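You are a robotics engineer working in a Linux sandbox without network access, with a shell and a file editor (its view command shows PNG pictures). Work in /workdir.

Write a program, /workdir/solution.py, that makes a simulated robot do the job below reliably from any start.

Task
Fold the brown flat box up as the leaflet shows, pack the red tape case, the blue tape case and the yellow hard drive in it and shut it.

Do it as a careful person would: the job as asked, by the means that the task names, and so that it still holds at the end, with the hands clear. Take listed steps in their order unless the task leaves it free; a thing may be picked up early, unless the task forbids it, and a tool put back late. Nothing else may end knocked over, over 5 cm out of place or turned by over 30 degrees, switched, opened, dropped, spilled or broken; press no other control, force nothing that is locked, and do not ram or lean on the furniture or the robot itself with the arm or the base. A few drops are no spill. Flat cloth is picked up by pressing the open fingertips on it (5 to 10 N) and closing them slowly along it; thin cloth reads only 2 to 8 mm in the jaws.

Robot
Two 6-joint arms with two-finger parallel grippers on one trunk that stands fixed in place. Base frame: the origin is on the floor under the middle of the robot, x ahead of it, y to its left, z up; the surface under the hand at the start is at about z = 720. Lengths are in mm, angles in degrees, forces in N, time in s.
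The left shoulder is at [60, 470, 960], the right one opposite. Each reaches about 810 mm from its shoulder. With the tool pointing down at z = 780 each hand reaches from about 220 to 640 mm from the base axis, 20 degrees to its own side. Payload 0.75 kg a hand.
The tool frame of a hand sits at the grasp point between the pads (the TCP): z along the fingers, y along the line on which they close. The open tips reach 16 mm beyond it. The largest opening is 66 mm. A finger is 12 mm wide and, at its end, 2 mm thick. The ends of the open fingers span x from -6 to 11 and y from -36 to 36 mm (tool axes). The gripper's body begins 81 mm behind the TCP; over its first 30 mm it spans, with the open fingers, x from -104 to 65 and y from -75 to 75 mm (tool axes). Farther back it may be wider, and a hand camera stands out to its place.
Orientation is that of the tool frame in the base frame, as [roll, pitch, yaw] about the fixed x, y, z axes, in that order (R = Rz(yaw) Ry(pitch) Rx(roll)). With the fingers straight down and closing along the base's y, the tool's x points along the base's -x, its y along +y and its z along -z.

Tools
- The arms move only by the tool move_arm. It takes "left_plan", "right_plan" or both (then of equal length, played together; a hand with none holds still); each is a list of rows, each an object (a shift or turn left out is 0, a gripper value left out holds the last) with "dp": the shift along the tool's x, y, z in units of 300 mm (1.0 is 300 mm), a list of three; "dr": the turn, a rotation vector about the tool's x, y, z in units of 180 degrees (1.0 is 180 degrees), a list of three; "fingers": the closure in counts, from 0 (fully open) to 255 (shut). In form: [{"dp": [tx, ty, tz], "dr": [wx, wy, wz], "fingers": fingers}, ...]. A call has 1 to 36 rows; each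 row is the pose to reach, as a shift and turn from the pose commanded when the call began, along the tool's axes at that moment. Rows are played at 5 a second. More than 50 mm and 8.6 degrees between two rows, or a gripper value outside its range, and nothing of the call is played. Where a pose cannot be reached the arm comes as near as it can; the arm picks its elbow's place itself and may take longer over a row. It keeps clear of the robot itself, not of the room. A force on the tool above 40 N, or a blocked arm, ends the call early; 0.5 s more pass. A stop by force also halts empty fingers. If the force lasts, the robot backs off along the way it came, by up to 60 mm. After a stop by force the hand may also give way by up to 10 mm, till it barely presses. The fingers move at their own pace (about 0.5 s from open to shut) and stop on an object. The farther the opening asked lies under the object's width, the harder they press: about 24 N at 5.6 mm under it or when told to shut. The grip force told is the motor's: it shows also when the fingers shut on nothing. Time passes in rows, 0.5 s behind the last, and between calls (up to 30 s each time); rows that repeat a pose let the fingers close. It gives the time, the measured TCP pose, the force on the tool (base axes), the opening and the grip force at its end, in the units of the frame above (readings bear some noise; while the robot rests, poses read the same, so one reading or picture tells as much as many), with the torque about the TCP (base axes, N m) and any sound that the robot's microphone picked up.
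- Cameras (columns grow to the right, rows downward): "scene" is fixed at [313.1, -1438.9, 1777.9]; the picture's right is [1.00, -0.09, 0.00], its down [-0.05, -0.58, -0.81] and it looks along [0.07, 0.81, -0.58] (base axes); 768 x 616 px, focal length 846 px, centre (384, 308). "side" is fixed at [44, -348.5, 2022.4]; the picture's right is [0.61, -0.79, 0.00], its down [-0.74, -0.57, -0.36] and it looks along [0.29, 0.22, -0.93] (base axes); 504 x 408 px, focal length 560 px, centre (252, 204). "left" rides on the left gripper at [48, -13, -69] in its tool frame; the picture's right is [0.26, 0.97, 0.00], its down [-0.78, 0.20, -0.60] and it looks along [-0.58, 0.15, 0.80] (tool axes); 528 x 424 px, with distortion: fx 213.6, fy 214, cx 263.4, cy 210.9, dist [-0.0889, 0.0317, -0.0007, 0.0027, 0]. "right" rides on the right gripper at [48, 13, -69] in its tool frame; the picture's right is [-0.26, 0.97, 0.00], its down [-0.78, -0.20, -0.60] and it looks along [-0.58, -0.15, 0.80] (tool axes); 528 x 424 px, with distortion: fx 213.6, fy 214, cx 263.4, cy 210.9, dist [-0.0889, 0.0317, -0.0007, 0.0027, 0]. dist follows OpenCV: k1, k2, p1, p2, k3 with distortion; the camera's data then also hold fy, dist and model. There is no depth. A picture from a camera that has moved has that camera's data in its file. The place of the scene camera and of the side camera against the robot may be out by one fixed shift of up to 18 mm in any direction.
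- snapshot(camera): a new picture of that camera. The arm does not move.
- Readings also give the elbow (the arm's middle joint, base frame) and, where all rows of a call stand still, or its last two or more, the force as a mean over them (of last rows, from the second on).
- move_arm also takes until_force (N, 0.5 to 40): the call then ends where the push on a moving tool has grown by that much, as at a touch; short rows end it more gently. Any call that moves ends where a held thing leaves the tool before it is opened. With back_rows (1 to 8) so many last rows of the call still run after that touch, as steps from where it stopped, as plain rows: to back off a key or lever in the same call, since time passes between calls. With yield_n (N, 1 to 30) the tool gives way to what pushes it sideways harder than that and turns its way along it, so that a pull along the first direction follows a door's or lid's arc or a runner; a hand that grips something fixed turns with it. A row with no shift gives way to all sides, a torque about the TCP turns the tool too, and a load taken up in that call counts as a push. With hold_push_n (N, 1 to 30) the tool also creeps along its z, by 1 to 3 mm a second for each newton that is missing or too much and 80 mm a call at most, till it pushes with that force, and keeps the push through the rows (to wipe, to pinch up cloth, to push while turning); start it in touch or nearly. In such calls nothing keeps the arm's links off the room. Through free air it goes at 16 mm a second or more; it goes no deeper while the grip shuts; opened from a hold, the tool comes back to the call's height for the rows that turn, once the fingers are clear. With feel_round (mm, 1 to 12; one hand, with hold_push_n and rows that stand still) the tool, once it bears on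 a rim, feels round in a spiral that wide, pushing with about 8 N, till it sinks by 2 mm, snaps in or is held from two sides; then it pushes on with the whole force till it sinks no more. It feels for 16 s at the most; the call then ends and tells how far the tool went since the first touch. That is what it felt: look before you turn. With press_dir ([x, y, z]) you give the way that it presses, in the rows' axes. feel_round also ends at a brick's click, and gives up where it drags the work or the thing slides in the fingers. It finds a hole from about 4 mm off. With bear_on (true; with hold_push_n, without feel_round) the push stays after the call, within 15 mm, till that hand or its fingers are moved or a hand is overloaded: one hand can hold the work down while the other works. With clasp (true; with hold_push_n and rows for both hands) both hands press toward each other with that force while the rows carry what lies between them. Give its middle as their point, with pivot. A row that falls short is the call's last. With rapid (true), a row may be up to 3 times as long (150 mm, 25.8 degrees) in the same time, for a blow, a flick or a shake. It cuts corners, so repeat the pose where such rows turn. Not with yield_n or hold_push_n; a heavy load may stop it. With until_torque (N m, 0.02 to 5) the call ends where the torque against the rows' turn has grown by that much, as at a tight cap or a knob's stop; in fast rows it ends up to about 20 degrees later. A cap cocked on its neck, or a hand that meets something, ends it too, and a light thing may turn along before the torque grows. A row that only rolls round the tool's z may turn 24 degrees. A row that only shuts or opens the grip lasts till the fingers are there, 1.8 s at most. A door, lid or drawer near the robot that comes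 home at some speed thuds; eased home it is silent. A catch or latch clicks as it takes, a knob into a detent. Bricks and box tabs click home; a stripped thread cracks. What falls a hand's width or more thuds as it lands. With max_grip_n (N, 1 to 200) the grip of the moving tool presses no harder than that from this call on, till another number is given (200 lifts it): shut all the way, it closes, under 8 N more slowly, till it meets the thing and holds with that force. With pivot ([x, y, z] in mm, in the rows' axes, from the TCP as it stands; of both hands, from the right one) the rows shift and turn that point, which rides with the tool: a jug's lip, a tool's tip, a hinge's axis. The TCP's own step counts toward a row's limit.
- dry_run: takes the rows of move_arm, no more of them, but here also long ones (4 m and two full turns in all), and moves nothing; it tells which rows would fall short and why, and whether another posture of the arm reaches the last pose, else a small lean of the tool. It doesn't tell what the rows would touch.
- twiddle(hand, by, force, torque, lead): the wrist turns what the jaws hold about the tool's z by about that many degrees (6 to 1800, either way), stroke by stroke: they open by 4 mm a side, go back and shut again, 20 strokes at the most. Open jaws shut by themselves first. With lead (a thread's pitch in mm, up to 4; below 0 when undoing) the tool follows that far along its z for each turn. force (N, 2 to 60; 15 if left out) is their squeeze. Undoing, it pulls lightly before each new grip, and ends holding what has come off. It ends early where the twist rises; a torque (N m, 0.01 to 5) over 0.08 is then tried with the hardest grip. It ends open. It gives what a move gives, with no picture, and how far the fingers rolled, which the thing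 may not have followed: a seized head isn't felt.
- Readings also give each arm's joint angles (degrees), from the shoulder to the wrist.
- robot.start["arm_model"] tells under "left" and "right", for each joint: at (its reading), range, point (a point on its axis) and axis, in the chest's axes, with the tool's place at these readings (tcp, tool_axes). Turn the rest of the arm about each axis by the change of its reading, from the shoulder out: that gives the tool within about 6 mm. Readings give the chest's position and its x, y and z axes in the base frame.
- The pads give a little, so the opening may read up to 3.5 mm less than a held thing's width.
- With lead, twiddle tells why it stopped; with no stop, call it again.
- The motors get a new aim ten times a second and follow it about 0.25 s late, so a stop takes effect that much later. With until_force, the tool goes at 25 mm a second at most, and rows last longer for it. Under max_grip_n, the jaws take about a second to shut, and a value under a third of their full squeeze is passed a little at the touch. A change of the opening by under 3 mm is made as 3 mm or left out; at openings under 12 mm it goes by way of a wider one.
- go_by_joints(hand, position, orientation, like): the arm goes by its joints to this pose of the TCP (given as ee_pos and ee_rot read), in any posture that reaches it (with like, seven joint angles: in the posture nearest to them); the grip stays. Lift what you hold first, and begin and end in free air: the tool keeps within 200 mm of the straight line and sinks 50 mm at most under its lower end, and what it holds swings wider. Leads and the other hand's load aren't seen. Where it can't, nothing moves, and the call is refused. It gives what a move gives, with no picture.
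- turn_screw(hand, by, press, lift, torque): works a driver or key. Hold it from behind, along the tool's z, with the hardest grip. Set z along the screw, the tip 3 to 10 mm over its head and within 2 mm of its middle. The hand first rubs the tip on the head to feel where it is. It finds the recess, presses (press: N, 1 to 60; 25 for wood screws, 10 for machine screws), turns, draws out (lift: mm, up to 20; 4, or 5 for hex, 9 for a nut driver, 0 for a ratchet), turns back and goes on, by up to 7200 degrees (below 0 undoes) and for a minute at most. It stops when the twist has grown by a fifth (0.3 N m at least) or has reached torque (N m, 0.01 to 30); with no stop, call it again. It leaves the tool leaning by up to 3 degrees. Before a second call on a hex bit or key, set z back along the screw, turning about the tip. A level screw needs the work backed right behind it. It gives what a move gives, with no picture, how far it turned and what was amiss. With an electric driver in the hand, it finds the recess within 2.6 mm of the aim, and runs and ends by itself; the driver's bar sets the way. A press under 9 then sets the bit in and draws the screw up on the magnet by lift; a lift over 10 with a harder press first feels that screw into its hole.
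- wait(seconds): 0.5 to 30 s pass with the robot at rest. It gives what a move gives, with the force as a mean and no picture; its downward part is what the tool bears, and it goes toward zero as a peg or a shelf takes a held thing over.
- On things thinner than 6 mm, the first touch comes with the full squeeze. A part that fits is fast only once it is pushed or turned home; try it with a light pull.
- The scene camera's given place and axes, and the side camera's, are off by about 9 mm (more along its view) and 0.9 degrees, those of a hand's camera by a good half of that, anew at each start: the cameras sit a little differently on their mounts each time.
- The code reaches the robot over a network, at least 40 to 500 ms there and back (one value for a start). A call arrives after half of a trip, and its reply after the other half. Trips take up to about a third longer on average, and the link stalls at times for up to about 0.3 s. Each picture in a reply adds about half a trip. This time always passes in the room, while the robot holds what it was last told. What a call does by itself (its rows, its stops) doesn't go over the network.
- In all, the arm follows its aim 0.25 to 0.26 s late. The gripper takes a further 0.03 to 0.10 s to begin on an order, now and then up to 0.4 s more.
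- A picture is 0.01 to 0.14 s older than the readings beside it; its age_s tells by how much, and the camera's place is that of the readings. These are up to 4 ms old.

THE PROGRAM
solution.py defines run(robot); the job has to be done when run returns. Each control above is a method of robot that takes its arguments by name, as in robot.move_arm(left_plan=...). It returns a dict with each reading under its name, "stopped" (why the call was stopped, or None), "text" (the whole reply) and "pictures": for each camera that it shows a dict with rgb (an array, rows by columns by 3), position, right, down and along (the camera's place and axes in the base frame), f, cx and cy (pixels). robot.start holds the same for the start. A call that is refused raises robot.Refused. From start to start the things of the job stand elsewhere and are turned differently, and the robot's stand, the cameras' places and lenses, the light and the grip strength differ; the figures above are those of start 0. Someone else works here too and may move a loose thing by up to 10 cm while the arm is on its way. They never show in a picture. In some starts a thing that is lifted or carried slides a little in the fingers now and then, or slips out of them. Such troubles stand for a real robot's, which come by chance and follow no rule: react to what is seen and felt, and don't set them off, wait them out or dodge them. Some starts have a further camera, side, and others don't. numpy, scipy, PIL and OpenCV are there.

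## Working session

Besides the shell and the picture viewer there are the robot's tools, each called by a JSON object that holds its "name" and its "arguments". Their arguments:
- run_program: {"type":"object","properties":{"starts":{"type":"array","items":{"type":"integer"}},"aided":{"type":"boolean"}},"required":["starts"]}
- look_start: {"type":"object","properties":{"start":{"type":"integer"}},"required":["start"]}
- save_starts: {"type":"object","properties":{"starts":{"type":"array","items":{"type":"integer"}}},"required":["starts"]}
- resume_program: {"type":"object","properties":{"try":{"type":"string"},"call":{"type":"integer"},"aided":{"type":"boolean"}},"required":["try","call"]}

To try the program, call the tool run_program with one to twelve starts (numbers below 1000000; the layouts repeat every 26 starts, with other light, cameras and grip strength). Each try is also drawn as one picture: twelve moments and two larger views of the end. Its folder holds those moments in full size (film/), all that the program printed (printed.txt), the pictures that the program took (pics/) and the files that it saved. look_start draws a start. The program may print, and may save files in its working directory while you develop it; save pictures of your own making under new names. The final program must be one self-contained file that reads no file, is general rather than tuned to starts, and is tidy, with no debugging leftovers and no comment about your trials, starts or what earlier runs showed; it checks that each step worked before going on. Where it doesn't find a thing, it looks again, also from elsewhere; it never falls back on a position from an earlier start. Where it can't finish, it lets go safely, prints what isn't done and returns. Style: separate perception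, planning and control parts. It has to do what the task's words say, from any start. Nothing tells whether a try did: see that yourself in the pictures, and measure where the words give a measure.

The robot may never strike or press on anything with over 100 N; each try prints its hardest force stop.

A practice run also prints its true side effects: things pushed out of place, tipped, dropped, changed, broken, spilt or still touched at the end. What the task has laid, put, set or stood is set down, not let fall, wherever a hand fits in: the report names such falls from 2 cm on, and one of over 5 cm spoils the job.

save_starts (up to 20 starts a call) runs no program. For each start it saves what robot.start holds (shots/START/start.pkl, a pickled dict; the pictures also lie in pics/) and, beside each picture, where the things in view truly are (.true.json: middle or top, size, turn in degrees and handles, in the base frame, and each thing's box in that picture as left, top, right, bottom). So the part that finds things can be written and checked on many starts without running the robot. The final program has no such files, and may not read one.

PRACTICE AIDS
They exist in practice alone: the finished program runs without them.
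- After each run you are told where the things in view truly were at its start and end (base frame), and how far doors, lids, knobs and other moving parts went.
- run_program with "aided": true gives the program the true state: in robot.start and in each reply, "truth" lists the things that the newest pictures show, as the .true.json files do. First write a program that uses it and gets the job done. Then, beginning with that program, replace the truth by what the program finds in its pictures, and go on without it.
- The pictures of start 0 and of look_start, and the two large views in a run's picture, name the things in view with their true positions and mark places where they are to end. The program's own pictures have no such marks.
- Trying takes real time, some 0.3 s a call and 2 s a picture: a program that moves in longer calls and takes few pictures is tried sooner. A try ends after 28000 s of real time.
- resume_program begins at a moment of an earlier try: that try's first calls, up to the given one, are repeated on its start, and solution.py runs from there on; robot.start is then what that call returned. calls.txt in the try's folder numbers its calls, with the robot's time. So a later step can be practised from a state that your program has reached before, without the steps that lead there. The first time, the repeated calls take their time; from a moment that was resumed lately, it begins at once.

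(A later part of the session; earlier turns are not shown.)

```bash
cd /workdir; ls; wc -l src/*.py dev/*.py
```

```text
dev
pics
runs
shots
solution.py
src
start0
viz
    24 src/00_head.py
   131 src/10_geometry.py
   118 src/20_arms.py
   109 src/30_box.py
   313 src/50_motions.py
   171 src/55_choice.py
   189 src/60_control.py
   136 src/70_hands.py
   193 src/80_fold.py
    52 dev/box.py
     5 dev/build.py
    63 dev/calib.py
    19 dev/cam.py
    27 dev/clear.py
   101 dev/ctl.py
    11 dev/e1.py
    31 dev/e2.py
    26 dev/e3.py
    44 dev/e4.py
    32 dev/e5.py
    23 dev/e6.py
   129 dev/emu.py
    75 dev/exp.py
    13 dev/f1.py
    26 dev/f2.py
    25 dev/f3.py
    10 dev/f4.py
    12 dev/f5.py
    28 dev/f6.py
    66 dev/fit0.py
    36 dev/fit1.py
    16 dev/fit2.py
    15 dev/fit3.py
    30 dev/fit4.py
    27 dev/fit5.py
    74 dev/harness.py
    61 dev/kin.py
    15 dev/layouts.py
    14 dev/m1.py
     5 dev/m2.py
    20 dev/m3.py
    11 dev/mont.py
    55 dev/see.py
    49 dev/skills.py
  1398 dev/sol.py
    15 dev/t_find.py
    24 dev/t_leaf.py
    12 dev/t_ortho.py
    20 dev/t_sag.py
     9 dev/t_vary.py
  4108 total
```

```bash
cd /workdir; cat src/00_head.py src/10_geometry.py src/20_arms.py src/30_box.py
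```

```text
"""Folds a flat mailer box up, packs three things in it and shuts it, with two soft arms.

The file has five parts: models (geometry, arms, box), perception, planning, control, and the job.
Lengths are in mm, angles in degrees, forces in N.
"""
import itertools
import re
from dataclasses import dataclass, field, replace
from typing import NamedTuple

import cv2
import numpy as np
from scipy.ndimage import map_coordinates
from scipy.optimize import least_squares
from scipy.spatial import cKDTree
from scipy.spatial.transform import Rotation


class Mishap(Exception):
    """A step did not go as planned; it may be tried again after a fresh look."""


class Stuck(Exception):
    """The job cannot go on."""
# ======================================================================================================
# Models: geometry
# ======================================================================================================

TABLE = 720.0
UP = np.array([0.0, 0.0, 1.0])


def sin(angle):
    return np.sin(np.radians(angle))


def cos(angle):
    return np.cos(np.radians(angle))


def atan2(y, x):
    return np.degrees(np.arctan2(y, x))


def wrap(angle, period=360.0):
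    return (angle + period / 2) % period - period / 2


def heading(angle):
    return np.array([cos(angle), sin(angle)])


def unit(v):
    return np.asarray(v, float) / np.linalg.norm(v)


def rx(a):
    c, s = cos(a), sin(a)
    return np.array([[1, 0, 0], [0, c, -s], [0, s, c]])


def ry(a):
    c, s = cos(a), sin(a)
    return np.array([[c, 0, s], [0, 1, 0], [-s, 0, c]])


def rz(a):
    c, s = cos(a), sin(a)
    return np.array([[c, -s, 0], [s, c, 0], [0, 0, 1]])


def rotvec(R):
    return np.degrees(Rotation.from_matrix(R).as_rotvec())


def from_rotvec(v):
    return cv2.Rodrigues(np.radians(np.asarray(v, float)))[0]


def axes(z, y):
    """The rotation with this z axis and a y axis as near as can be to y."""
    z = unit(z)
    y = unit(y - z * (z @ y))
    return np.column_stack([np.cross(y, z), y, z])


def pose(p=(0, 0, 0), R=None):
    T = np.eye(4)
    T[:3, 3] = p
    if R is not None:
        T[:3, :3] = R
    return T


def inv(T):
    return pose(-T[:3, :3].T @ T[:3, 3], T[:3, :3].T)


def apply(T, points):
    return np.asarray(points, float) @ T[:3, :3].T + T[:3, 3]


def shift_of(x):
    """The pose for six numbers: a shift and a rotation vector."""
    return pose(x[:3], from_rotvec(x[3:6]))


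def numbers_of(T):
    return np.concatenate([T[:3, 3], rotvec(T[:3, :3])])


def blend(A, B, t):
    return pose(A[:3, 3] + (B[:3, 3] - A[:3, 3]) * t, A[:3, :3] @ from_rotvec(rotvec(A[:3, :3].T @ B[:3, :3]) * t))


def apart(A, B):
    """Distance and angle between two poses."""
    cosine = (np.sum(A[:3, :3] * B[:3, :3]) - 1) / 2
    return np.linalg.norm(A[:3, 3] - B[:3, 3]), np.degrees(np.arccos(np.clip(cosine, -1, 1)))


def raised(T, height):
    return pose(UP * height) @ T


def lying(place, z=TABLE):
    """The pose of something that lies level at a place (x, y, yaw)."""
    return pose([place[0], place[1], z], rz(place[2]))


def place_of(T):
    return np.array([T[0, 3], T[1, 3], atan2(T[1, 0], T[0, 0])])


def grid(xs, ys, zs):
    return np.array(list(itertools.product(xs, ys, zs)), float)


def inside(polygon, points):
    x, y = points[..., 0], points[..., 1]
    hit = np.zeros(x.shape, bool)
    for (x0, y0), (x1, y1) in zip(polygon, np.roll(polygon, -1, 0)):
        if y0 != y1:
            hit ^= ((y0 > y) != (y1 > y)) & (x < x0 + (y - y0) * (x1 - x0) / (y1 - y0))
    return hit


class Block(NamedTuple):
    """A cuboid: the pose of its middle and its half sizes."""
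    pose: np.ndarray
    half: np.ndarray

    def distance(self, points):
        d = np.abs((points - self.pose[:3, 3]) @ self.pose[:3, :3]) - self.half
        return np.linalg.norm(np.maximum(d, 0), axis=-1) + np.minimum(d.max(-1), 0)
# ======================================================================================================
# Models: the arms
# ======================================================================================================

SIDES = ("left", "right")
OTHER = {"left": "right", "right": "left"}
MIRROR = {"left": -1.0, "right": 1.0}
SHOULDER = {side: np.array([60.0, -470.0 * MIRROR[side], 960.0]) for side in SIDES}
UPPER_ARM = np.array([60.0, 0.0, 300.0])
FOREARM, HAND = 300.0, 199.8
JOINT_RANGE = np.array([[-175, 175], [-104, 70], [2, 178], [-175, 175], [-105, 126], [-175, 175]], float)
STAND = Block(pose([-30, 0, 800]), np.array([212.0, 660.0, 32.0]))
OPEN = 66.0
TIP = np.array([2.5, 0.0, 16.0])        # midway between the fingertips, in the tool frame
DOWN = np.diag([-1.0, 1.0, -1.0])


def chain(side, q):
    """Elbow, wrist and tool pose at these joint angles."""
    m = MIRROR[side]
    R = rz(m * q[0]) @ ry(q[1])
    elbow = SHOULDER[side] + R @ UPPER_ARM
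    R = R @ ry(q[2])
    wrist = elbow + R[:, 2] * FOREARM
    R = R @ rz(m * q[3]) @ ry(q[4]) @ rz(m * q[5])
    return elbow, wrist, pose(wrist + R[:, 2] * HAND, R)


def tool_pose(side, q):
    return chain(side, q)[2]


def joints_for(side, T, near=None):
    """Joint angles for a tool pose, with the elbow up and the wrist nearest to 'near'; None out of reach."""
    m = MIRROR[side]
    wrist = T[:3, 3] - T[:3, 2] * HAND - SHOULDER[side]
    upper, crook = np.linalg.norm(UPPER_ARM), atan2(UPPER_ARM[0], UPPER_ARM[2])
    c = (wrist @ wrist - upper ** 2 - FOREARM ** 2) / (2 * upper * FOREARM)
    if abs(c) > 1:
        return None
    bend = np.degrees(np.arccos(c))
    q1 = atan2(wrist[1], wrist[0])
    q2 = atan2(np.hypot(wrist[0], wrist[1]), wrist[2]) - atan2(FOREARM * sin(bend), upper + FOREARM * c) - crook
    q3 = bend + crook
    M = (rz(q1) @ ry(q2 + q3)).T @ T[:3, :3]
    q4, q5, q6 = atan2(M[1, 2], M[0, 2]), np.degrees(np.arccos(np.clip(M[2, 2], -1, 1))), atan2(M[2, 1], -M[2, 0])
    q = np.array([m * q1, q2, q3, m * q4, q5, m * q6])
    if near is None:
        return q
    flipped = q * [1, 1, 1, 1, -1, 1] + [0, 0, 0, 180, 0, 180]
    return near + min((wrap(q - near), wrap(flipped - near)), key=lambda step: np.abs(step).sum())


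def jacobian(side, q, point):
    """How far a point of the tool moves for a degree of each joint."""
    here = apply(tool_pose(side, q), point)
    return np.array([apply(tool_pose(side, q + step), point) - here for step in np.eye(6) * 1e-3]).T * 1e3


def tips_at(point, R):
    """The tool pose that has the middle between its fingertips at this point."""
    return pose(np.asarray(point, float) - R @ TIP, R)


def finger_outline(back):
    """Extent of a finger so far behind its tip: from and to along x, inner and outer face along y."""
    depths = [0, 66, 72, 88]
    return (np.interp(back, depths, [-3.5, -27, -19, -19]), np.interp(back, depths, [8.5, 29, 19, 19]),
            0.078 * back, min(1.6 + 0.42 * back, 26.0))


def _finger_skin():
    points = []
    for back in (0, 10, 22, 36, 52, 66, 88):
        low, high, inner, outer = finger_outline(back)
        points.append(grid((low, high), (inner, outer), [TIP[2] - back]))
    return np.vstack(points)


def _palm_skin(side):
    camera = grid((-13, 13), (-13, 13), (-10, 12)) + [52, 13 * MIRROR[side], -76]
    return np.vstack([grid((-20, 20), np.linspace(-75, 75, 7), (-73, -100)), grid((-40, 28), (-24, 24), (-90, -135)),
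                      grid((-65, -85, -105), (-23, 0, 23), (-100, -140)), grid([-116], (-23, 23), (-112, -125)),
                      grid((-28, 28), (-28, 28), (-165, -200, -225)), camera])


FINGER_SKIN = _finger_skin()
PALM_SKIN = {side: _palm_skin(side) for side in SIDES}
LINK_RADIUS = 38.0


class ArmShape(NamedTuple):
    """Points on the skin of the fingers and of the palm, and points along the middle of the links."""
    fingers: np.ndarray
    palm: np.ndarray
    links: np.ndarray

    @classmethod
    def at(cls, side, q, gap):
        elbow, wrist, T = chain(side, q)
        finger = FINGER_SKIN + [0, gap / 2, 0]
        links = np.vstack([np.linspace(SHOULDER[side], elbow, 7)[2:], np.linspace(elbow, wrist, 9)[1:]])
        return cls(apply(T, np.vstack([finger, finger * [1, -1, 1]])), apply(T, PALM_SKIN[side]), links)

    @classmethod
    def joined(cls, shapes):
        return cls(*(np.vstack(part) for part in zip(*shapes)))

    @property
    def hand(self):
        return np.vstack([self.fingers, self.palm])

    def distance_to_block(self, block):
        return min(block.distance(self.hand).min(), block.distance(self.links).min() - LINK_RADIUS)

    def distance_to_arm(self, other):
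        parts = lambda shape: ((shape.hand, 2.0), (shape.links, LINK_RADIUS))
        return min(cKDTree(a).query(b)[0].min() - ra - rb for a, ra in parts(self) for b, rb in parts(other))
# ======================================================================================================
# Models: the box and the scene
# ======================================================================================================

CARD = 3.0


class Panel(NamedTuple):
    """A panel of the blank, in the box's frame: origin under the floor's middle, y toward the lid."""
    parent: str
    hinge: tuple            # a point of its crease
    axis: tuple             # folding up turns it about this direction
    outline: np.ndarray     # anticlockwise, as it lies in the flat blank


def _panels():
    mirrored = lambda half: [(-x, y) for x, y in reversed(half)]
    whole = lambda half: np.array(half + mirrored(half), float)
    panels = {
        "floor": Panel("", (0, 0), (1, 0), whole([(101.5, -76.5), (101.5, 76.5)])),
        "front": Panel("floor", (0, -76.5), (-1, 0), whole([(102.8, -119.4), (102.8, -76.5)])),
        "top": Panel("front", (0, -119.4), (-1, 0), whole([(99.1, -126.3), (99.5, -119.4)])),
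        "inner": Panel("top", (0, -126.3), (-1, 0), whole([(39.5, -167), (40, -169.9), (73, -169.9), (73.5, -167),
                                                           (96.3, -167), (99.1, -126.3)])),
        "back": Panel("floor", (0, 76.5), (1, 0), whole([(102.8, 76.5), (102.8, 119.6)])),
        "lid": Panel("back", (0, 119.6), (1, 0), whole([(97, 119.6), (97, 262.5)])),
        "tuck": Panel("lid", (0, 262.5), (1, 0), whole([(92.5, 262.5), (81, 299.2)])),
    }
    side = [(101.5, -73.2), (145, -73.2), (145, 73.2), (101.5, 73.2)]
    front_ear = [(105, -73.2), (105, -128.7), (132.8, -128.7), (143.1, -109), (143.1, -73.2)]
    back_ear = [(105, 73.2), (143.1, 73.2), (143.1, 104.7), (133.2, 124.7), (105, 124.7)]
    wing = [(97, 125.5), (104.5, 127.6), (111.2, 131.8), (117.6, 138.6), (123.3, 147.1), (128.4, 156),
            (132.6, 165.6), (132.6, 244.1), (97, 257.8)]
    for sign, name in ((1, "right"), (-1, "left")):
        own = lambda half: np.array(half if sign > 0 else mirrored(half), float)
        panels[name + " side"] = Panel("floor", (sign * 101.5, 0), (0, -sign), own(side))
        panels[name + " front ear"] = Panel(name + " side", (0, -73.2), (-1, 0), own(front_ear))
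        panels[name + " back ear"] = Panel(name + " side", (0, 73.2), (1, 0), own(back_ear))
        panels[name + " wing"] = Panel("lid", (sign * 97, 0), (0, -sign), own(wing))
    return panels


PANELS = _panels()
CREASES = [name for name in PANELS if name != "floor"]
EARS = [name for name in PANELS if name.endswith("ear")]
WALL = 44.5                 # height of the standing walls
TAB = 2.9                   # so far the tabs stand out from the inner wall


def crease_frame(name, along=0.0):
    """A frame under a crease of the flat blank: x out over the flap, y along the crease, z up."""
    panel = PANELS[name]
    y = -np.array([*panel.axis, 0.0])
    return pose(np.array([*panel.hinge, 0.0]) + np.abs(y) * along, np.column_stack([np.cross(y, UP), y, UP]))


def flap_length(name):
    """From a crease to the free edge of its flap. The wall top is taken together with the inner wall."""
    frame = crease_frame(name)
    outline = PANELS["inner" if name == "top" else name].outline
    return ((outline - frame[:2, 3]) @ frame[:2, 0]).max() - TAB * (name == "top")


def panel_poses(angles):
    """For each panel, the move that takes it from the flat blank to where it is folded."""
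    poses = {"floor": np.eye(4)}
    for name in CREASES:
        panel = PANELS[name]
        point = np.array([*panel.hinge, CARD / 2])
        R = from_rotvec(np.array([*panel.axis, 0.0]) * angles[name])
        poses[name] = poses[panel.parent] @ pose(point - R @ point, R)
    return poses


ITEM_SIZES = {"red tape case": (79.0, 54.0, 16.0), "blue tape case": (79.0, 54.0, 16.0),
              "yellow hard drive": (90.0, 48.0, 16.0)}
BOARD_SIZE = np.array([140.0, 260.0, 12.0])


def item_block(name, foot):
    """The block of an item, from the pose of the middle of its underside."""
    half = np.array(ITEM_SIZES[name]) / 2
    return Block(foot @ pose(UP * half[2]), half)


@dataclass
class Scene:
    """What is known of the things on the table."""
    box: np.ndarray = field(default_factory=lambda: np.eye(4))
    angles: dict = field(default_factory=lambda: dict.fromkeys(CREASES, 0.0))
    items: dict = field(default_factory=dict)       # name: pose of the middle of its underside
    packed: list = field(default_factory=list)
    bystanders: dict = field(default_factory=dict)  # name: block of something that has to stay where it is

    def bend(self, name):
        """The angle of a flap. The two creases of the narrow wall top count as one."""
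        return self.angles[name] + self.angles["inner"] * (name == "top")

    def panel_blocks(self):
        blocks = {}
        for name, T in panel_poses(self.angles).items():
            low, high = PANELS[name].outline.min(0), PANELS[name].outline.max(0)
            blocks[name] = Block(self.box @ T @ pose([*(low + high) / 2, CARD / 2]),
                                 np.array([*(high - low) / 2, CARD / 2]))
        return blocks

    def obstacles(self, but=None):
        loose = [item_block(name, T) for name, T in self.items.items() if name not in self.packed and name != but]
        return [*self.bystanders.values(), *loose]
```

```bash
cd /workdir; cat src/50_motions.py src/55_choice.py
```

```text
# ======================================================================================================
# Planning: the motions of the hands, in the frame of the thing they work on
# ======================================================================================================

NO_PUSH = np.zeros(3)
HOVER = 55.0


class Key(NamedTuple):
    """A moment of a motion: the tool's pose, its opening, and the force that the tip at tool y = 'at' exerts."""
    pose: np.ndarray
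    gap: float
    push: np.ndarray = NO_PUSH
    at: float = 0.0

    def moved(self, T):
        return self._replace(pose=T @ self.pose, push=T[:3, :3] @ self.push)

    def above(self, height):
        return self._replace(pose=raised(self.pose, height), push=NO_PUSH)

    def pressing(self, force):
        return self._replace(push=-UP * force)

    def toward(self, other, t):
        return Key(blend(self.pose, other.pose, t), *(a + (b - a) * t for a, b in zip(self[1:], other[1:])))


def backed_off(key, distance):
    return Key(key.pose @ pose([0, 0, -distance]), key.gap)


class Plan(NamedTuple):
    """One way to do a step: the hand, the keys it passes (the first is where it hovers), and what made them."""
    side: str
    keys: list
    cost: float = 0.0
    style: object = None


class Jaws(NamedTuple):
    """Open jaws across a crease. Points are (out, up) from the crease; a positive tilt leans the hand inward."""
    crease: np.ndarray
    flip: int
    lean: float

    def inner_at(self, point, tilt, gap, push=(0, 0)):
        across = np.array([cos(tilt), 0, sin(tilt)])
        middle = np.array([point[0], 0, point[1] + 6 * abs(sin(self.lean))]) + across * gap / 2
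        R = axes([sin(tilt), 0, -cos(tilt)], across * self.flip) @ ry(self.lean * self.flip)
        return Key(tips_at(middle, R), gap, np.array([push[0], 0.0, push[1]]), -self.flip * gap / 2).moved(self.crease)

    def outer_at(self, point, tilt, gap, push=(0, 0)):
        return self.inner_at(np.subtract(point, gap * heading(tilt)), tilt, gap, push)._replace(at=self.flip * gap / 2)

    def between(self, inner, outer, press=0.0):
        span = np.subtract(outer, inner)
        return self.inner_at(inner, atan2(span[1], span[0]), np.linalg.norm(span), (0, -press))


def jaw_styles(crease, alongs, leans=(0, 15, -15)):
    """The ways to set jaws across a crease, each with its cost; the first place along it is the best."""
    for along, flip, lean in itertools.product(alongs, (1, -1), leans):
        yield Jaws(crease_frame(crease, along), flip, lean), abs(along - alongs[0]) / 15 + abs(lean) / 3


def on_flap(radius, angle):
    """A point of a flap's outer face."""
    return np.array([0, CARD / 2]) + radius * heading(angle) + CARD / 2 * heading(angle - 90)


# ---- one flap, one hand: the inner fingertip holds the box down and the outer one turns the flap

PRESS = 19.0
FLAT = 10.0         # up to this angle a flap's edge has to be pinched at the very tip
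MOST_TILT = 49.0
FLAP_PLACES = {"side": (0, 30, -30), "wing": (205,), "tuck": (0, 40, -40), "top": (0, 20, -20)}


def flap_start(jaws, length, rest):
    """Jaws round a flap: one tip inside the crease, the other at the table beyond the flap's edge."""
    outer = on_flap(length, rest)[0] + 5
    return jaws.between((max(outer - (62 if rest <= FLAT else 64), -length), CARD), (outer, 0 if rest <= FLAT else 2))


def flap_roll(jaws, length, rest, gap, end):
    """The hand rolls about the inner tip and closes, so that the flap's edge keeps its place on the outer finger.

    'gap' is the opening at which that finger meets the edge. Gives the keys of the roll by the flap's angle.
    """
    inner = np.array([on_flap(length, rest)[0] - gap, CARD])
    first, end = length * sin(rest) - 2 * (rest > FLAT), min(end, 56 if rest <= FLAT else 180)
    keys, tilt = {}, 0.0
    for angle in np.linspace(rest, end, int((end - rest) / 5) + 2):
        span = on_flap(length, angle) - inner
        depth = np.interp(angle, [rest, rest + 50], [first, min(first, -0.75 * inner[0], 0.35 * length)])
        sticking = atan2(span[1], span[0]) - np.degrees(np.arcsin(min(depth / np.linalg.norm(span), 1)))
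        if sticking > MOST_TILT and angle < 98:
            break
        tilt = min(max(sticking, tilt), MOST_TILT) if keys else sticking
        gap, normal = span @ heading(tilt) - 0.078 * (span @ heading(tilt + 90)), heading(angle - 90)
        if angle - tilt > 80:
            gap = max(gap, (on_flap(0, angle) - inner) @ normal / (heading(tilt) @ normal))
        keys[angle] = jaws.inner_at(inner, tilt, gap, (0, -PRESS))
    return keys


def flap_release(jaws, tool, gap):
    """From a tool pose and opening, the jaws open and right themselves while the inner tip holds the box.

    A fingertip that is lifted off at a steep slant takes the card along.
    """
    inner, outer = apply(inv(jaws.crease) @ tool, TIP + np.outer([-1, 1], [0, jaws.flip * max(gap, 1) / 2, 0]))
    tilt, steps = atan2(*(outer - inner)[[2, 0]]), np.linspace(0, 1, int(OPEN - gap) // 7 + 3)
    return [jaws.inner_at((inner[0], CARD), np.interp(t, [0.4, 1], [tilt, min(tilt, 28)]), gap + (OPEN - gap) * t, (0, -13))
            for t in steps]


def flap_plans(name, rest, end):
    length = flap_length(name)
    for jaws, cost in jaw_styles(name, FLAP_PLACES[name.split()[-1]]):
        start = flap_start(jaws, length, rest)
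        roll = list(flap_roll(jaws, length, rest, start.gap - 5, end).values())
        free = flap_release(jaws, roll[-1].pose, roll[-1].gap)[-1]
        keys = [start.above(HOVER), start, *roll[::-5][::-1], free.above(HOVER)]
        yield from (Plan(side, keys, cost, jaws) for side in SIDES)


# ---- shut fingers as a stick: to hold the box down, to drag it, to shut the lid

def stick_styles(tilts, spins=(0, 90, 180, 270), bearings=range(0, 360, 45)):
    """Orientations of a shut hand that leans by a tilt toward a bearing, each with its cost."""
    for tilt in tilts:
        for bearing, spin in itertools.product(bearings if tilt else (0, 45), spins):
            yield rz(bearing) @ ry(tilt) @ DOWN @ rz(spin), tilt / 10


def stick_on(point, R):
    """A shut hand whose tip just touches this point of a level face."""
    return Key(tips_at(np.asarray(point, float) + UP * 6 * abs(R[2, 0]), R), 0.0)


HOLD = 13.0


def hold_plans(places, sides=SIDES):
    """A stick on the box's floor; the first place is the best."""
    for rank, place in enumerate(places):
        for R, cost in stick_styles((0, 20, 35)):
            key = stick_on([*place, CARD], R)
            yield from (Plan(side, [key.above(HOVER + 15), key], cost + rank, HOLD) for side in sides)


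# ---- an ear: jaws astride it turn with it. They push it low down, or the side wall would tip and jam it

EAR_GAP, EAR_END = 26.0, 128.0


def ear_way(name, style, angles):
    across, along = -1 if "left" in name else 1, -1 if "front" in name else 1
    (lean, flip), keys = style, []
    outward = lambda angle: np.array([across * cos(angle), along * sin(angle), 0])
    for angle in angles:
        R = lean @ axes(-UP, flip * outward(min(angle, 15 + 0.66 * angle)))
        gap = np.interp(angle, [60, 100], [EAR_GAP, max(14, 44 * np.hypot(*lean[:2, 2]))])
        outer = np.array([101.5 * across, 73.2 * along, 9 + 6 * abs(R[2, 0])]) + 43 * outward(angle + 90) + 1.5 * outward(angle)
        keys.append(Key(tips_at(outer - flip * R[:, 1] * gap / 2, R), gap))
    return keys


def ear_plans(name, rest):
    across, along = -1 if "left" in name else 1, -1 if "front" in name else 1
    for tilt, slant, flip in itertools.product((0, 15, 26, 35), (0, -15, -30, 12), (1, -1)):
        lean = from_rotvec(tilt * np.cross(UP, [across * sin(slant), along * cos(slant), 0]))
        keys = ear_way(name, (lean, flip), np.linspace(rest - 8, EAR_END, 5))
        for side in SIDES if tilt or not slant else ():
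            yield Plan(side, [keys[0].above(HOVER + 10), *keys, keys[2].above(HOVER + 10)], tilt / 10 + abs(slant) / 20, (lean, flip))


# ---- the front: wall, wall top and inner wall roll over the ears

FRONT_LEANS = (0, 12, -12, 24, -24)


def on_inner_wall(bend, radius):
    """A point of the inner wall's outer face while the front wall stands; 'bend' is that of both upper creases."""
    return (np.array([0, CARD / 2 + 42.9]) + 6.9 * heading(90 + min(bend, 90))
            + radius * heading(90 + bend) + CARD / 2 * heading(bend))


def front_lift(jaws, top):
    """Jaws that hold the raised inner wall draw the front wall up from the table."""
    keys = []
    for angle in np.linspace(0, 60, 7):
        slope = max(top, 42) + angle * 0.8
        middle = np.array([0, CARD / 2]) + 42.9 * heading(angle) + 25 * heading(slope)
        keys.append(jaws.inner_at(middle - 15 * heading(slope - 90), slope - 90, 30.0, min(angle, 8) * heading(angle + 90)))
    return keys


def front_lift_plans(top):
    for jaws, cost in jaw_styles("front", (0, 20, -20), FRONT_LEANS):
        keys = front_lift(jaws, top)
        yield Plan("left", [backed_off(keys[0], 60), keys[0], keys[3], keys[-1], backed_off(keys[3], 50)], cost, jaws)


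BACKING = 24.0      # the height at which a fingertip backs the standing front wall


def front_raise(jaws, rest):
    """Jaws that lean outward take the bent front between them, and the lower tip raises the wall."""
    tilt = np.interp(rest, [20, 50], [-32, -40])
    under = on_flap(41, rest) + 9 * heading(tilt)
    under[1] = max(under[1], 3.0)
    keys = [jaws.outer_at(under + back * heading(90 + tilt), tilt, OPEN) for back in (75, 20, 0)]
    for t in np.linspace(0, 1, 7):
        angle, radius = rest + (90 - rest) * t, np.interp(t, [0.3, 1], [33, BACKING])
        push = min(0.3 + 3 * t, 1) * 240 / radius * heading(angle + 90) - 4 * t * heading(angle)
        keys.append(jaws.outer_at(on_flap(radius, angle), tilt + (-52 - tilt) * t, OPEN, push))
    return keys


ROLL_PUSHES = {60: (-10, -3), 80: (-8, -7), 100: (-6, -10), 120: (-5, -12), 140: (-4, -12)}


def front_roll(jaws):
    """The inner tip rolls the inner wall over, while the outer one backs the front wall."""
    keys = []
    for bend, (out, up) in ROLL_PUSHES.items():
        key = jaws.between(on_inner_wall(bend, 27), (CARD / 2, np.interp(bend, [80, 140], [BACKING, BACKING - 3])))
        keys.append(key._replace(push=jaws.crease[:3, :3] @ [out, 0, up], at=0.0))
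    return keys


class Squeeze(NamedTuple):
    """The jaws take the rolled front at its foot, and draw the tabs over the floor into their slots."""
    down: list
    shut: list
    rock: list
    seat: list

    @classmethod
    def of(cls, jaws):
        def key(middle, gap, push, tilt=0):
            return jaws.inner_at(np.subtract(middle, gap / 2 * heading(tilt)), tilt, gap, push)._replace(at=0.0)
        return cls([key((-14, 13), 33, (0, -6)), key((-16, 4), 37, (0, -4))],
                   [key((-8, 4), 20, (6, 0)), key((-5, 5), 0, (14, 0))],
                   [key((-4, 6), 0, (14, 0), -9), key((-4, 6), 0, (14, 0), 2)],
                   [key((-4, 3), 0, (4, -11), 3)])


def front_plans(rest):
    for jaws, cost in jaw_styles("front", (0,), FRONT_LEANS):
        squeeze = Squeeze.of(jaws)
        keys = front_raise(jaws, rest)[::3] + front_roll(jaws)[::2] + squeeze.down[1:] + squeeze.seat
        yield Plan("left", keys + [keys[-1].above(HOVER)], cost, jaws)


# ---- the back wall and the lid

def lid_lift(jaws, tuck):
    """Jaws that hold the tuck flap carry the lid up round the back wall's crease."""
    keys = []
    for angle in np.linspace(0, 91, 8):
        tilt = tuck - 90 + (38 + 90 - tuck) * angle / 91
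        edge = np.array([0, CARD / 2]) + 186 * heading(angle)
        keys.append(jaws.inner_at(edge + 16 * heading(tilt + 90) - 1.5 * heading(tilt), tilt, CARD))
    return keys


def lid_lift_plans(tuck):
    for jaws, cost in jaw_styles("back", (0, 30, -30)):
        keys = [key._replace(gap=30.0) for key in lid_lift(jaws, tuck)]
        yield Plan("right", [keys[0].above(HOVER), *keys[::3], keys[-1], backed_off(keys[-1], 35)], cost, jaws)


def on_lid(turn, radius):
    """A point of the lid's outer face; 'turn' is the bend of the back wall's crease and the lid's together."""
    return (np.array([0, CARD / 2]) + 43.1 * heading(min(turn, 90)) + radius * heading(turn)
            + CARD / 2 * heading(turn - 90))


def lid_sweep(R, turns):
    """A stick's way behind the lid, over it and down on it."""
    frame, points = crease_frame("back"), [on_lid(turn, 105) for turn in turns]
    return [stick_on(apply(frame, [out, 0, up]), R) for out, up in points]


def lid_sweep_plans(rest):
    for R, cost in stick_styles((40, 30), bearings=(90, 60, 120, 30)):
        keys = lid_sweep(R, np.linspace(rest - 22, 180, 6))
        yield Plan("right", [backed_off(keys[0], 110), *keys, keys[-1].above(HOVER)], 4 - cost, R)


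def stop_plans():
    """A stick that stands before the front wall, so that the box cannot slide away."""
    for R, cost in stick_styles((35, 45), bearings=(-90, -60, -120, -30)):
        key = Key(tips_at([0, -79.5 - 6 * abs(R[1, 0]), 24], R), 0.0)
        yield Plan("left", [key.above(HOVER), key], cost - 3.5)


# ---- a standing wall as a handle

def wall_grip(jaws, angle):
    return jaws.outer_at(on_flap(24, angle) + 11 * heading(angle - 90), angle - 90, 25)


def wall_grip_plans(scene):
    for name in ("right side", "left side"):
        if scene.angles[name] > 65:
            for jaws, cost in jaw_styles(name, (0, 35, -35), (0, 20, -20)):
                key = wall_grip(jaws, scene.angles[name])
                yield from (Plan(side, [key.above(HOVER), key], cost) for side in SIDES)
# ======================================================================================================
# Planning: choosing among motions, finding a place for the box, routes through the air
# ======================================================================================================

COMFORT = 15.0      # more room than this is no better
PARK = {side: pose([300, -400 * MIRROR[side], 1000], DOWN) for side in SIDES}


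class Choice(NamedTuple):
    plan: Plan
    room: float         # the least margin to any limit; below zero the plan cannot be used
    score: float
    joints: list
    shape: ArmShape


def joint_way(side, poses):
    """The joint angles along some tool poses, without a jump of the wrist; None if one is out of reach."""
    way = []
    for T in poses:
        q = joints_for(side, T, way[-1] if way else None)
        if q is None:
            return None
        if not way and abs(q[3]) > 100:
            q = wrap(q * [1, 1, 1, 1, -1, 1] + [0, 0, 0, 180, 0, 180])
        way.append(q)
    return np.array(way)


def joint_room(way):
    """The margin to the joints' ends, to a stretched elbow and to a straight wrist."""
    ends = min((way - JOINT_RANGE[:, 0]).min(), (JOINT_RANGE[:, 1] - way).min())
    wrist = (way[:, 4] * np.sign(way[0, 4])).min()
    return min(2 * (ends - 6), way[:, 2].min() - 34, wrist - 12)


def air_room(shape, scene, but=None):
    """The margin of an arm to the robot's stand and to the things beside the box."""
    return min([shape.distance_to_block(STAND) - 15] + [shape.distance_to_block(b) - 6 for b in scene.obstacles(but)])


def rate(plan, scene, frame, but=None):
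    way = joint_way(plan.side, [frame @ key.pose for key in plan.keys])
    room = -50.0 if way is None else joint_room(way)
    if room < 0:
        return Choice(plan, room, room - 100, None, None)
    shape = ArmShape.joined([ArmShape.at(plan.side, q, key.gap) for q, key in zip(way, plan.keys)])
    room = min(room, air_room(shape, scene, but), 4 * (shape.palm[:, 2].min() - TABLE - 3.5))
    return Choice(plan, room, min(room, COMFORT) - plan.cost - 100 * (room < 0), way, shape)


def ranked(plans, scene, frame=None, but=None, keep=1):
    """The best few of some plans, whose keys are in this frame (else in the box's)."""
    frame, best = scene.box if frame is None else frame, []
    for plan in sorted(plans, key=lambda plan: plan.cost):
        if len(best) == keep and best[-1].score >= COMFORT - plan.cost:
            break
        best = sorted(best + [rate(plan, scene, frame, but)], key=lambda choice: -choice.score)[:keep]
    return best


def beside(choice, other):
    """The same choice, rated also by its margin to the other arm's shape."""
    room = min(choice.room, choice.shape.distance_to_arm(other) - 18)
    return choice._replace(room=room, score=min(room, COMFORT) - choice.plan.cost - 100 * (room < 0))


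class Step(NamedTuple):
    """The plans for the working hand and, if one is needed, for the hand that holds the box meanwhile."""
    work: list
    hold: list = ()

    def choose(self, scene):
        """The best work and hold, and the room they leave; the hold is None in a step for one hand."""
        if not self.hold:
            work = ranked(self.work, scene)[0]
            return work, None, work.room
        pairs, of = [], lambda plans, side: [plan for plan in plans if plan.side == side]
        for side in SIDES:
            works, holds = of(self.work, side), of(self.hold, OTHER[side])
            if works and holds:
                works = ranked(works, scene, keep=12)
                pairs += itertools.product(works, ranked(holds, scene, keep=24 if works[0].room >= 0 else 1))
        best = None
        for work, hold in sorted(pairs, key=lambda pair: -pair[0].score - pair[1].score):
            if best and best[0].score + best[1].score >= work.score + hold.score:
                break
            if min(work.room, hold.room) >= 0:
                work = beside(work, hold.shape)
            if not best or work.score + hold.score > best[0].score + best[1].score:
                best = work, hold
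        return *best, min(best[0].room, best[1].room)


def box_room(scene, place):
    """The margin of the box, were it at this place, to the table's edge and to the things round it."""
    poses = panel_poses(scene.angles)
    rim = [apply(poses[name], np.column_stack([points, np.zeros(len(points))]))
           for name, panel in PANELS.items()
           for points in [np.linspace(panel.outline, np.roll(panel.outline, -1, 0), 5).reshape(-1, 2)]]
    points = apply(lying(place), np.vstack(rim))
    return min([points[:, 0].min() - 195] + [block.distance(points).min() for block in scene.obstacles()])


def places_for_box(scene, turns):
    """Places to which the box can be slid in a straight line, the nearest first, each with its cost."""
    here = place_of(scene.box)
    needed = min(box_room(scene, here) - 2, 14.0)
    shifts = grid(range(-180, 121, 20), range(-140, 261, 20), turns)
    costs = np.linalg.norm(shifts * [1, 1, 2.5], axis=1) / 25
    for i in np.argsort(costs)[1:]:
        place = here + shifts[i]
        if 320 < place[0] < 520 and abs(wrap(place[2] - 180)) < 40 and all(
                box_room(scene, here + shifts[i] * t) > needed for t in (1, 0.66, 0.33)):
            yield place, costs[i]


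def route(side, start, goal, gap, scene, other, but=None):
    """Joint angles to pass on the way from start to goal, keeping clear of all things; the last is the goal."""
    panels = list(scene.panel_blocks().values())

    def room_at(q):
        shape = ArmShape.at(side, q, gap)
        return min(air_room(shape, scene, but), shape.distance_to_arm(other) - 15, shape.hand[:, 2].min() - TABLE - 12,
                   min(block.distance(shape.hand).min() for block in panels) - 8)

    def room_along(way):
        legs = [np.linspace(a, b, int(np.abs((b - a) / [3, 3, 3, 8, 8, 12]).max()) + 3)[1:-1]
                for a, b in zip([start] + way, way)]
        return min(room_at(q) for q in [*np.vstack(legs), *way[:-1]])

    def lifted(q, height):
        over = joints_for(side, raised(tool_pose(side, q), height), q)
        return q - [0, height / 8, 0, 0, 0, 0] if over is None or joint_room(over[None]) < -5 else over

    ways = [[goal]]
    for height in (60, 140):
        ways += [[lifted(start, height), goal], [lifted(goal, height), goal],
                 [lifted(start, height), lifted(goal, height), goal]]
    ways.append([lifted(start, 100), joints_for(side, PARK[side]), lifted(goal, 100), goal])
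    enough, rated = min(room_at(start), room_at(goal), 10.0) - 3, []
    for way in ways:
        rated.append((room_along(way), way))
        if rated[-1][0] >= enough:
            return way
    room, way = max(rated, key=lambda pair: pair[0])
    if room < min(enough, -5):
        raise Mishap(f"no free way for the {side} hand")
    return way


def better_place(scene, steps, handle, turns):
    """A place for the box with more room for these steps, within reach of the hand that slides it; or None."""
    def room_at(box, needed):
        there, least = replace(scene, box=box), COMFORT
        for step in steps:
            least = min(least, step.choose(there)[2])
            if least <= needed:
                break
        return least

    best, best_score = None, room_at(scene.box, -np.inf)
    best_score += 2 if best_score >= 0 else -30
    for place, cost in places_for_box(scene, turns):
        if COMFORT - 3 - cost <= best_score:
            break
        if rate(handle, replace(scene, box=lying(place)), lying(place)).room >= 0:
            room = min(room_at(lying(place), max(best_score + cost, 0)), COMFORT - 3)
            if room > 0 and room - cost > best_score:
                best, best_score = place, room - cost
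    return best
```

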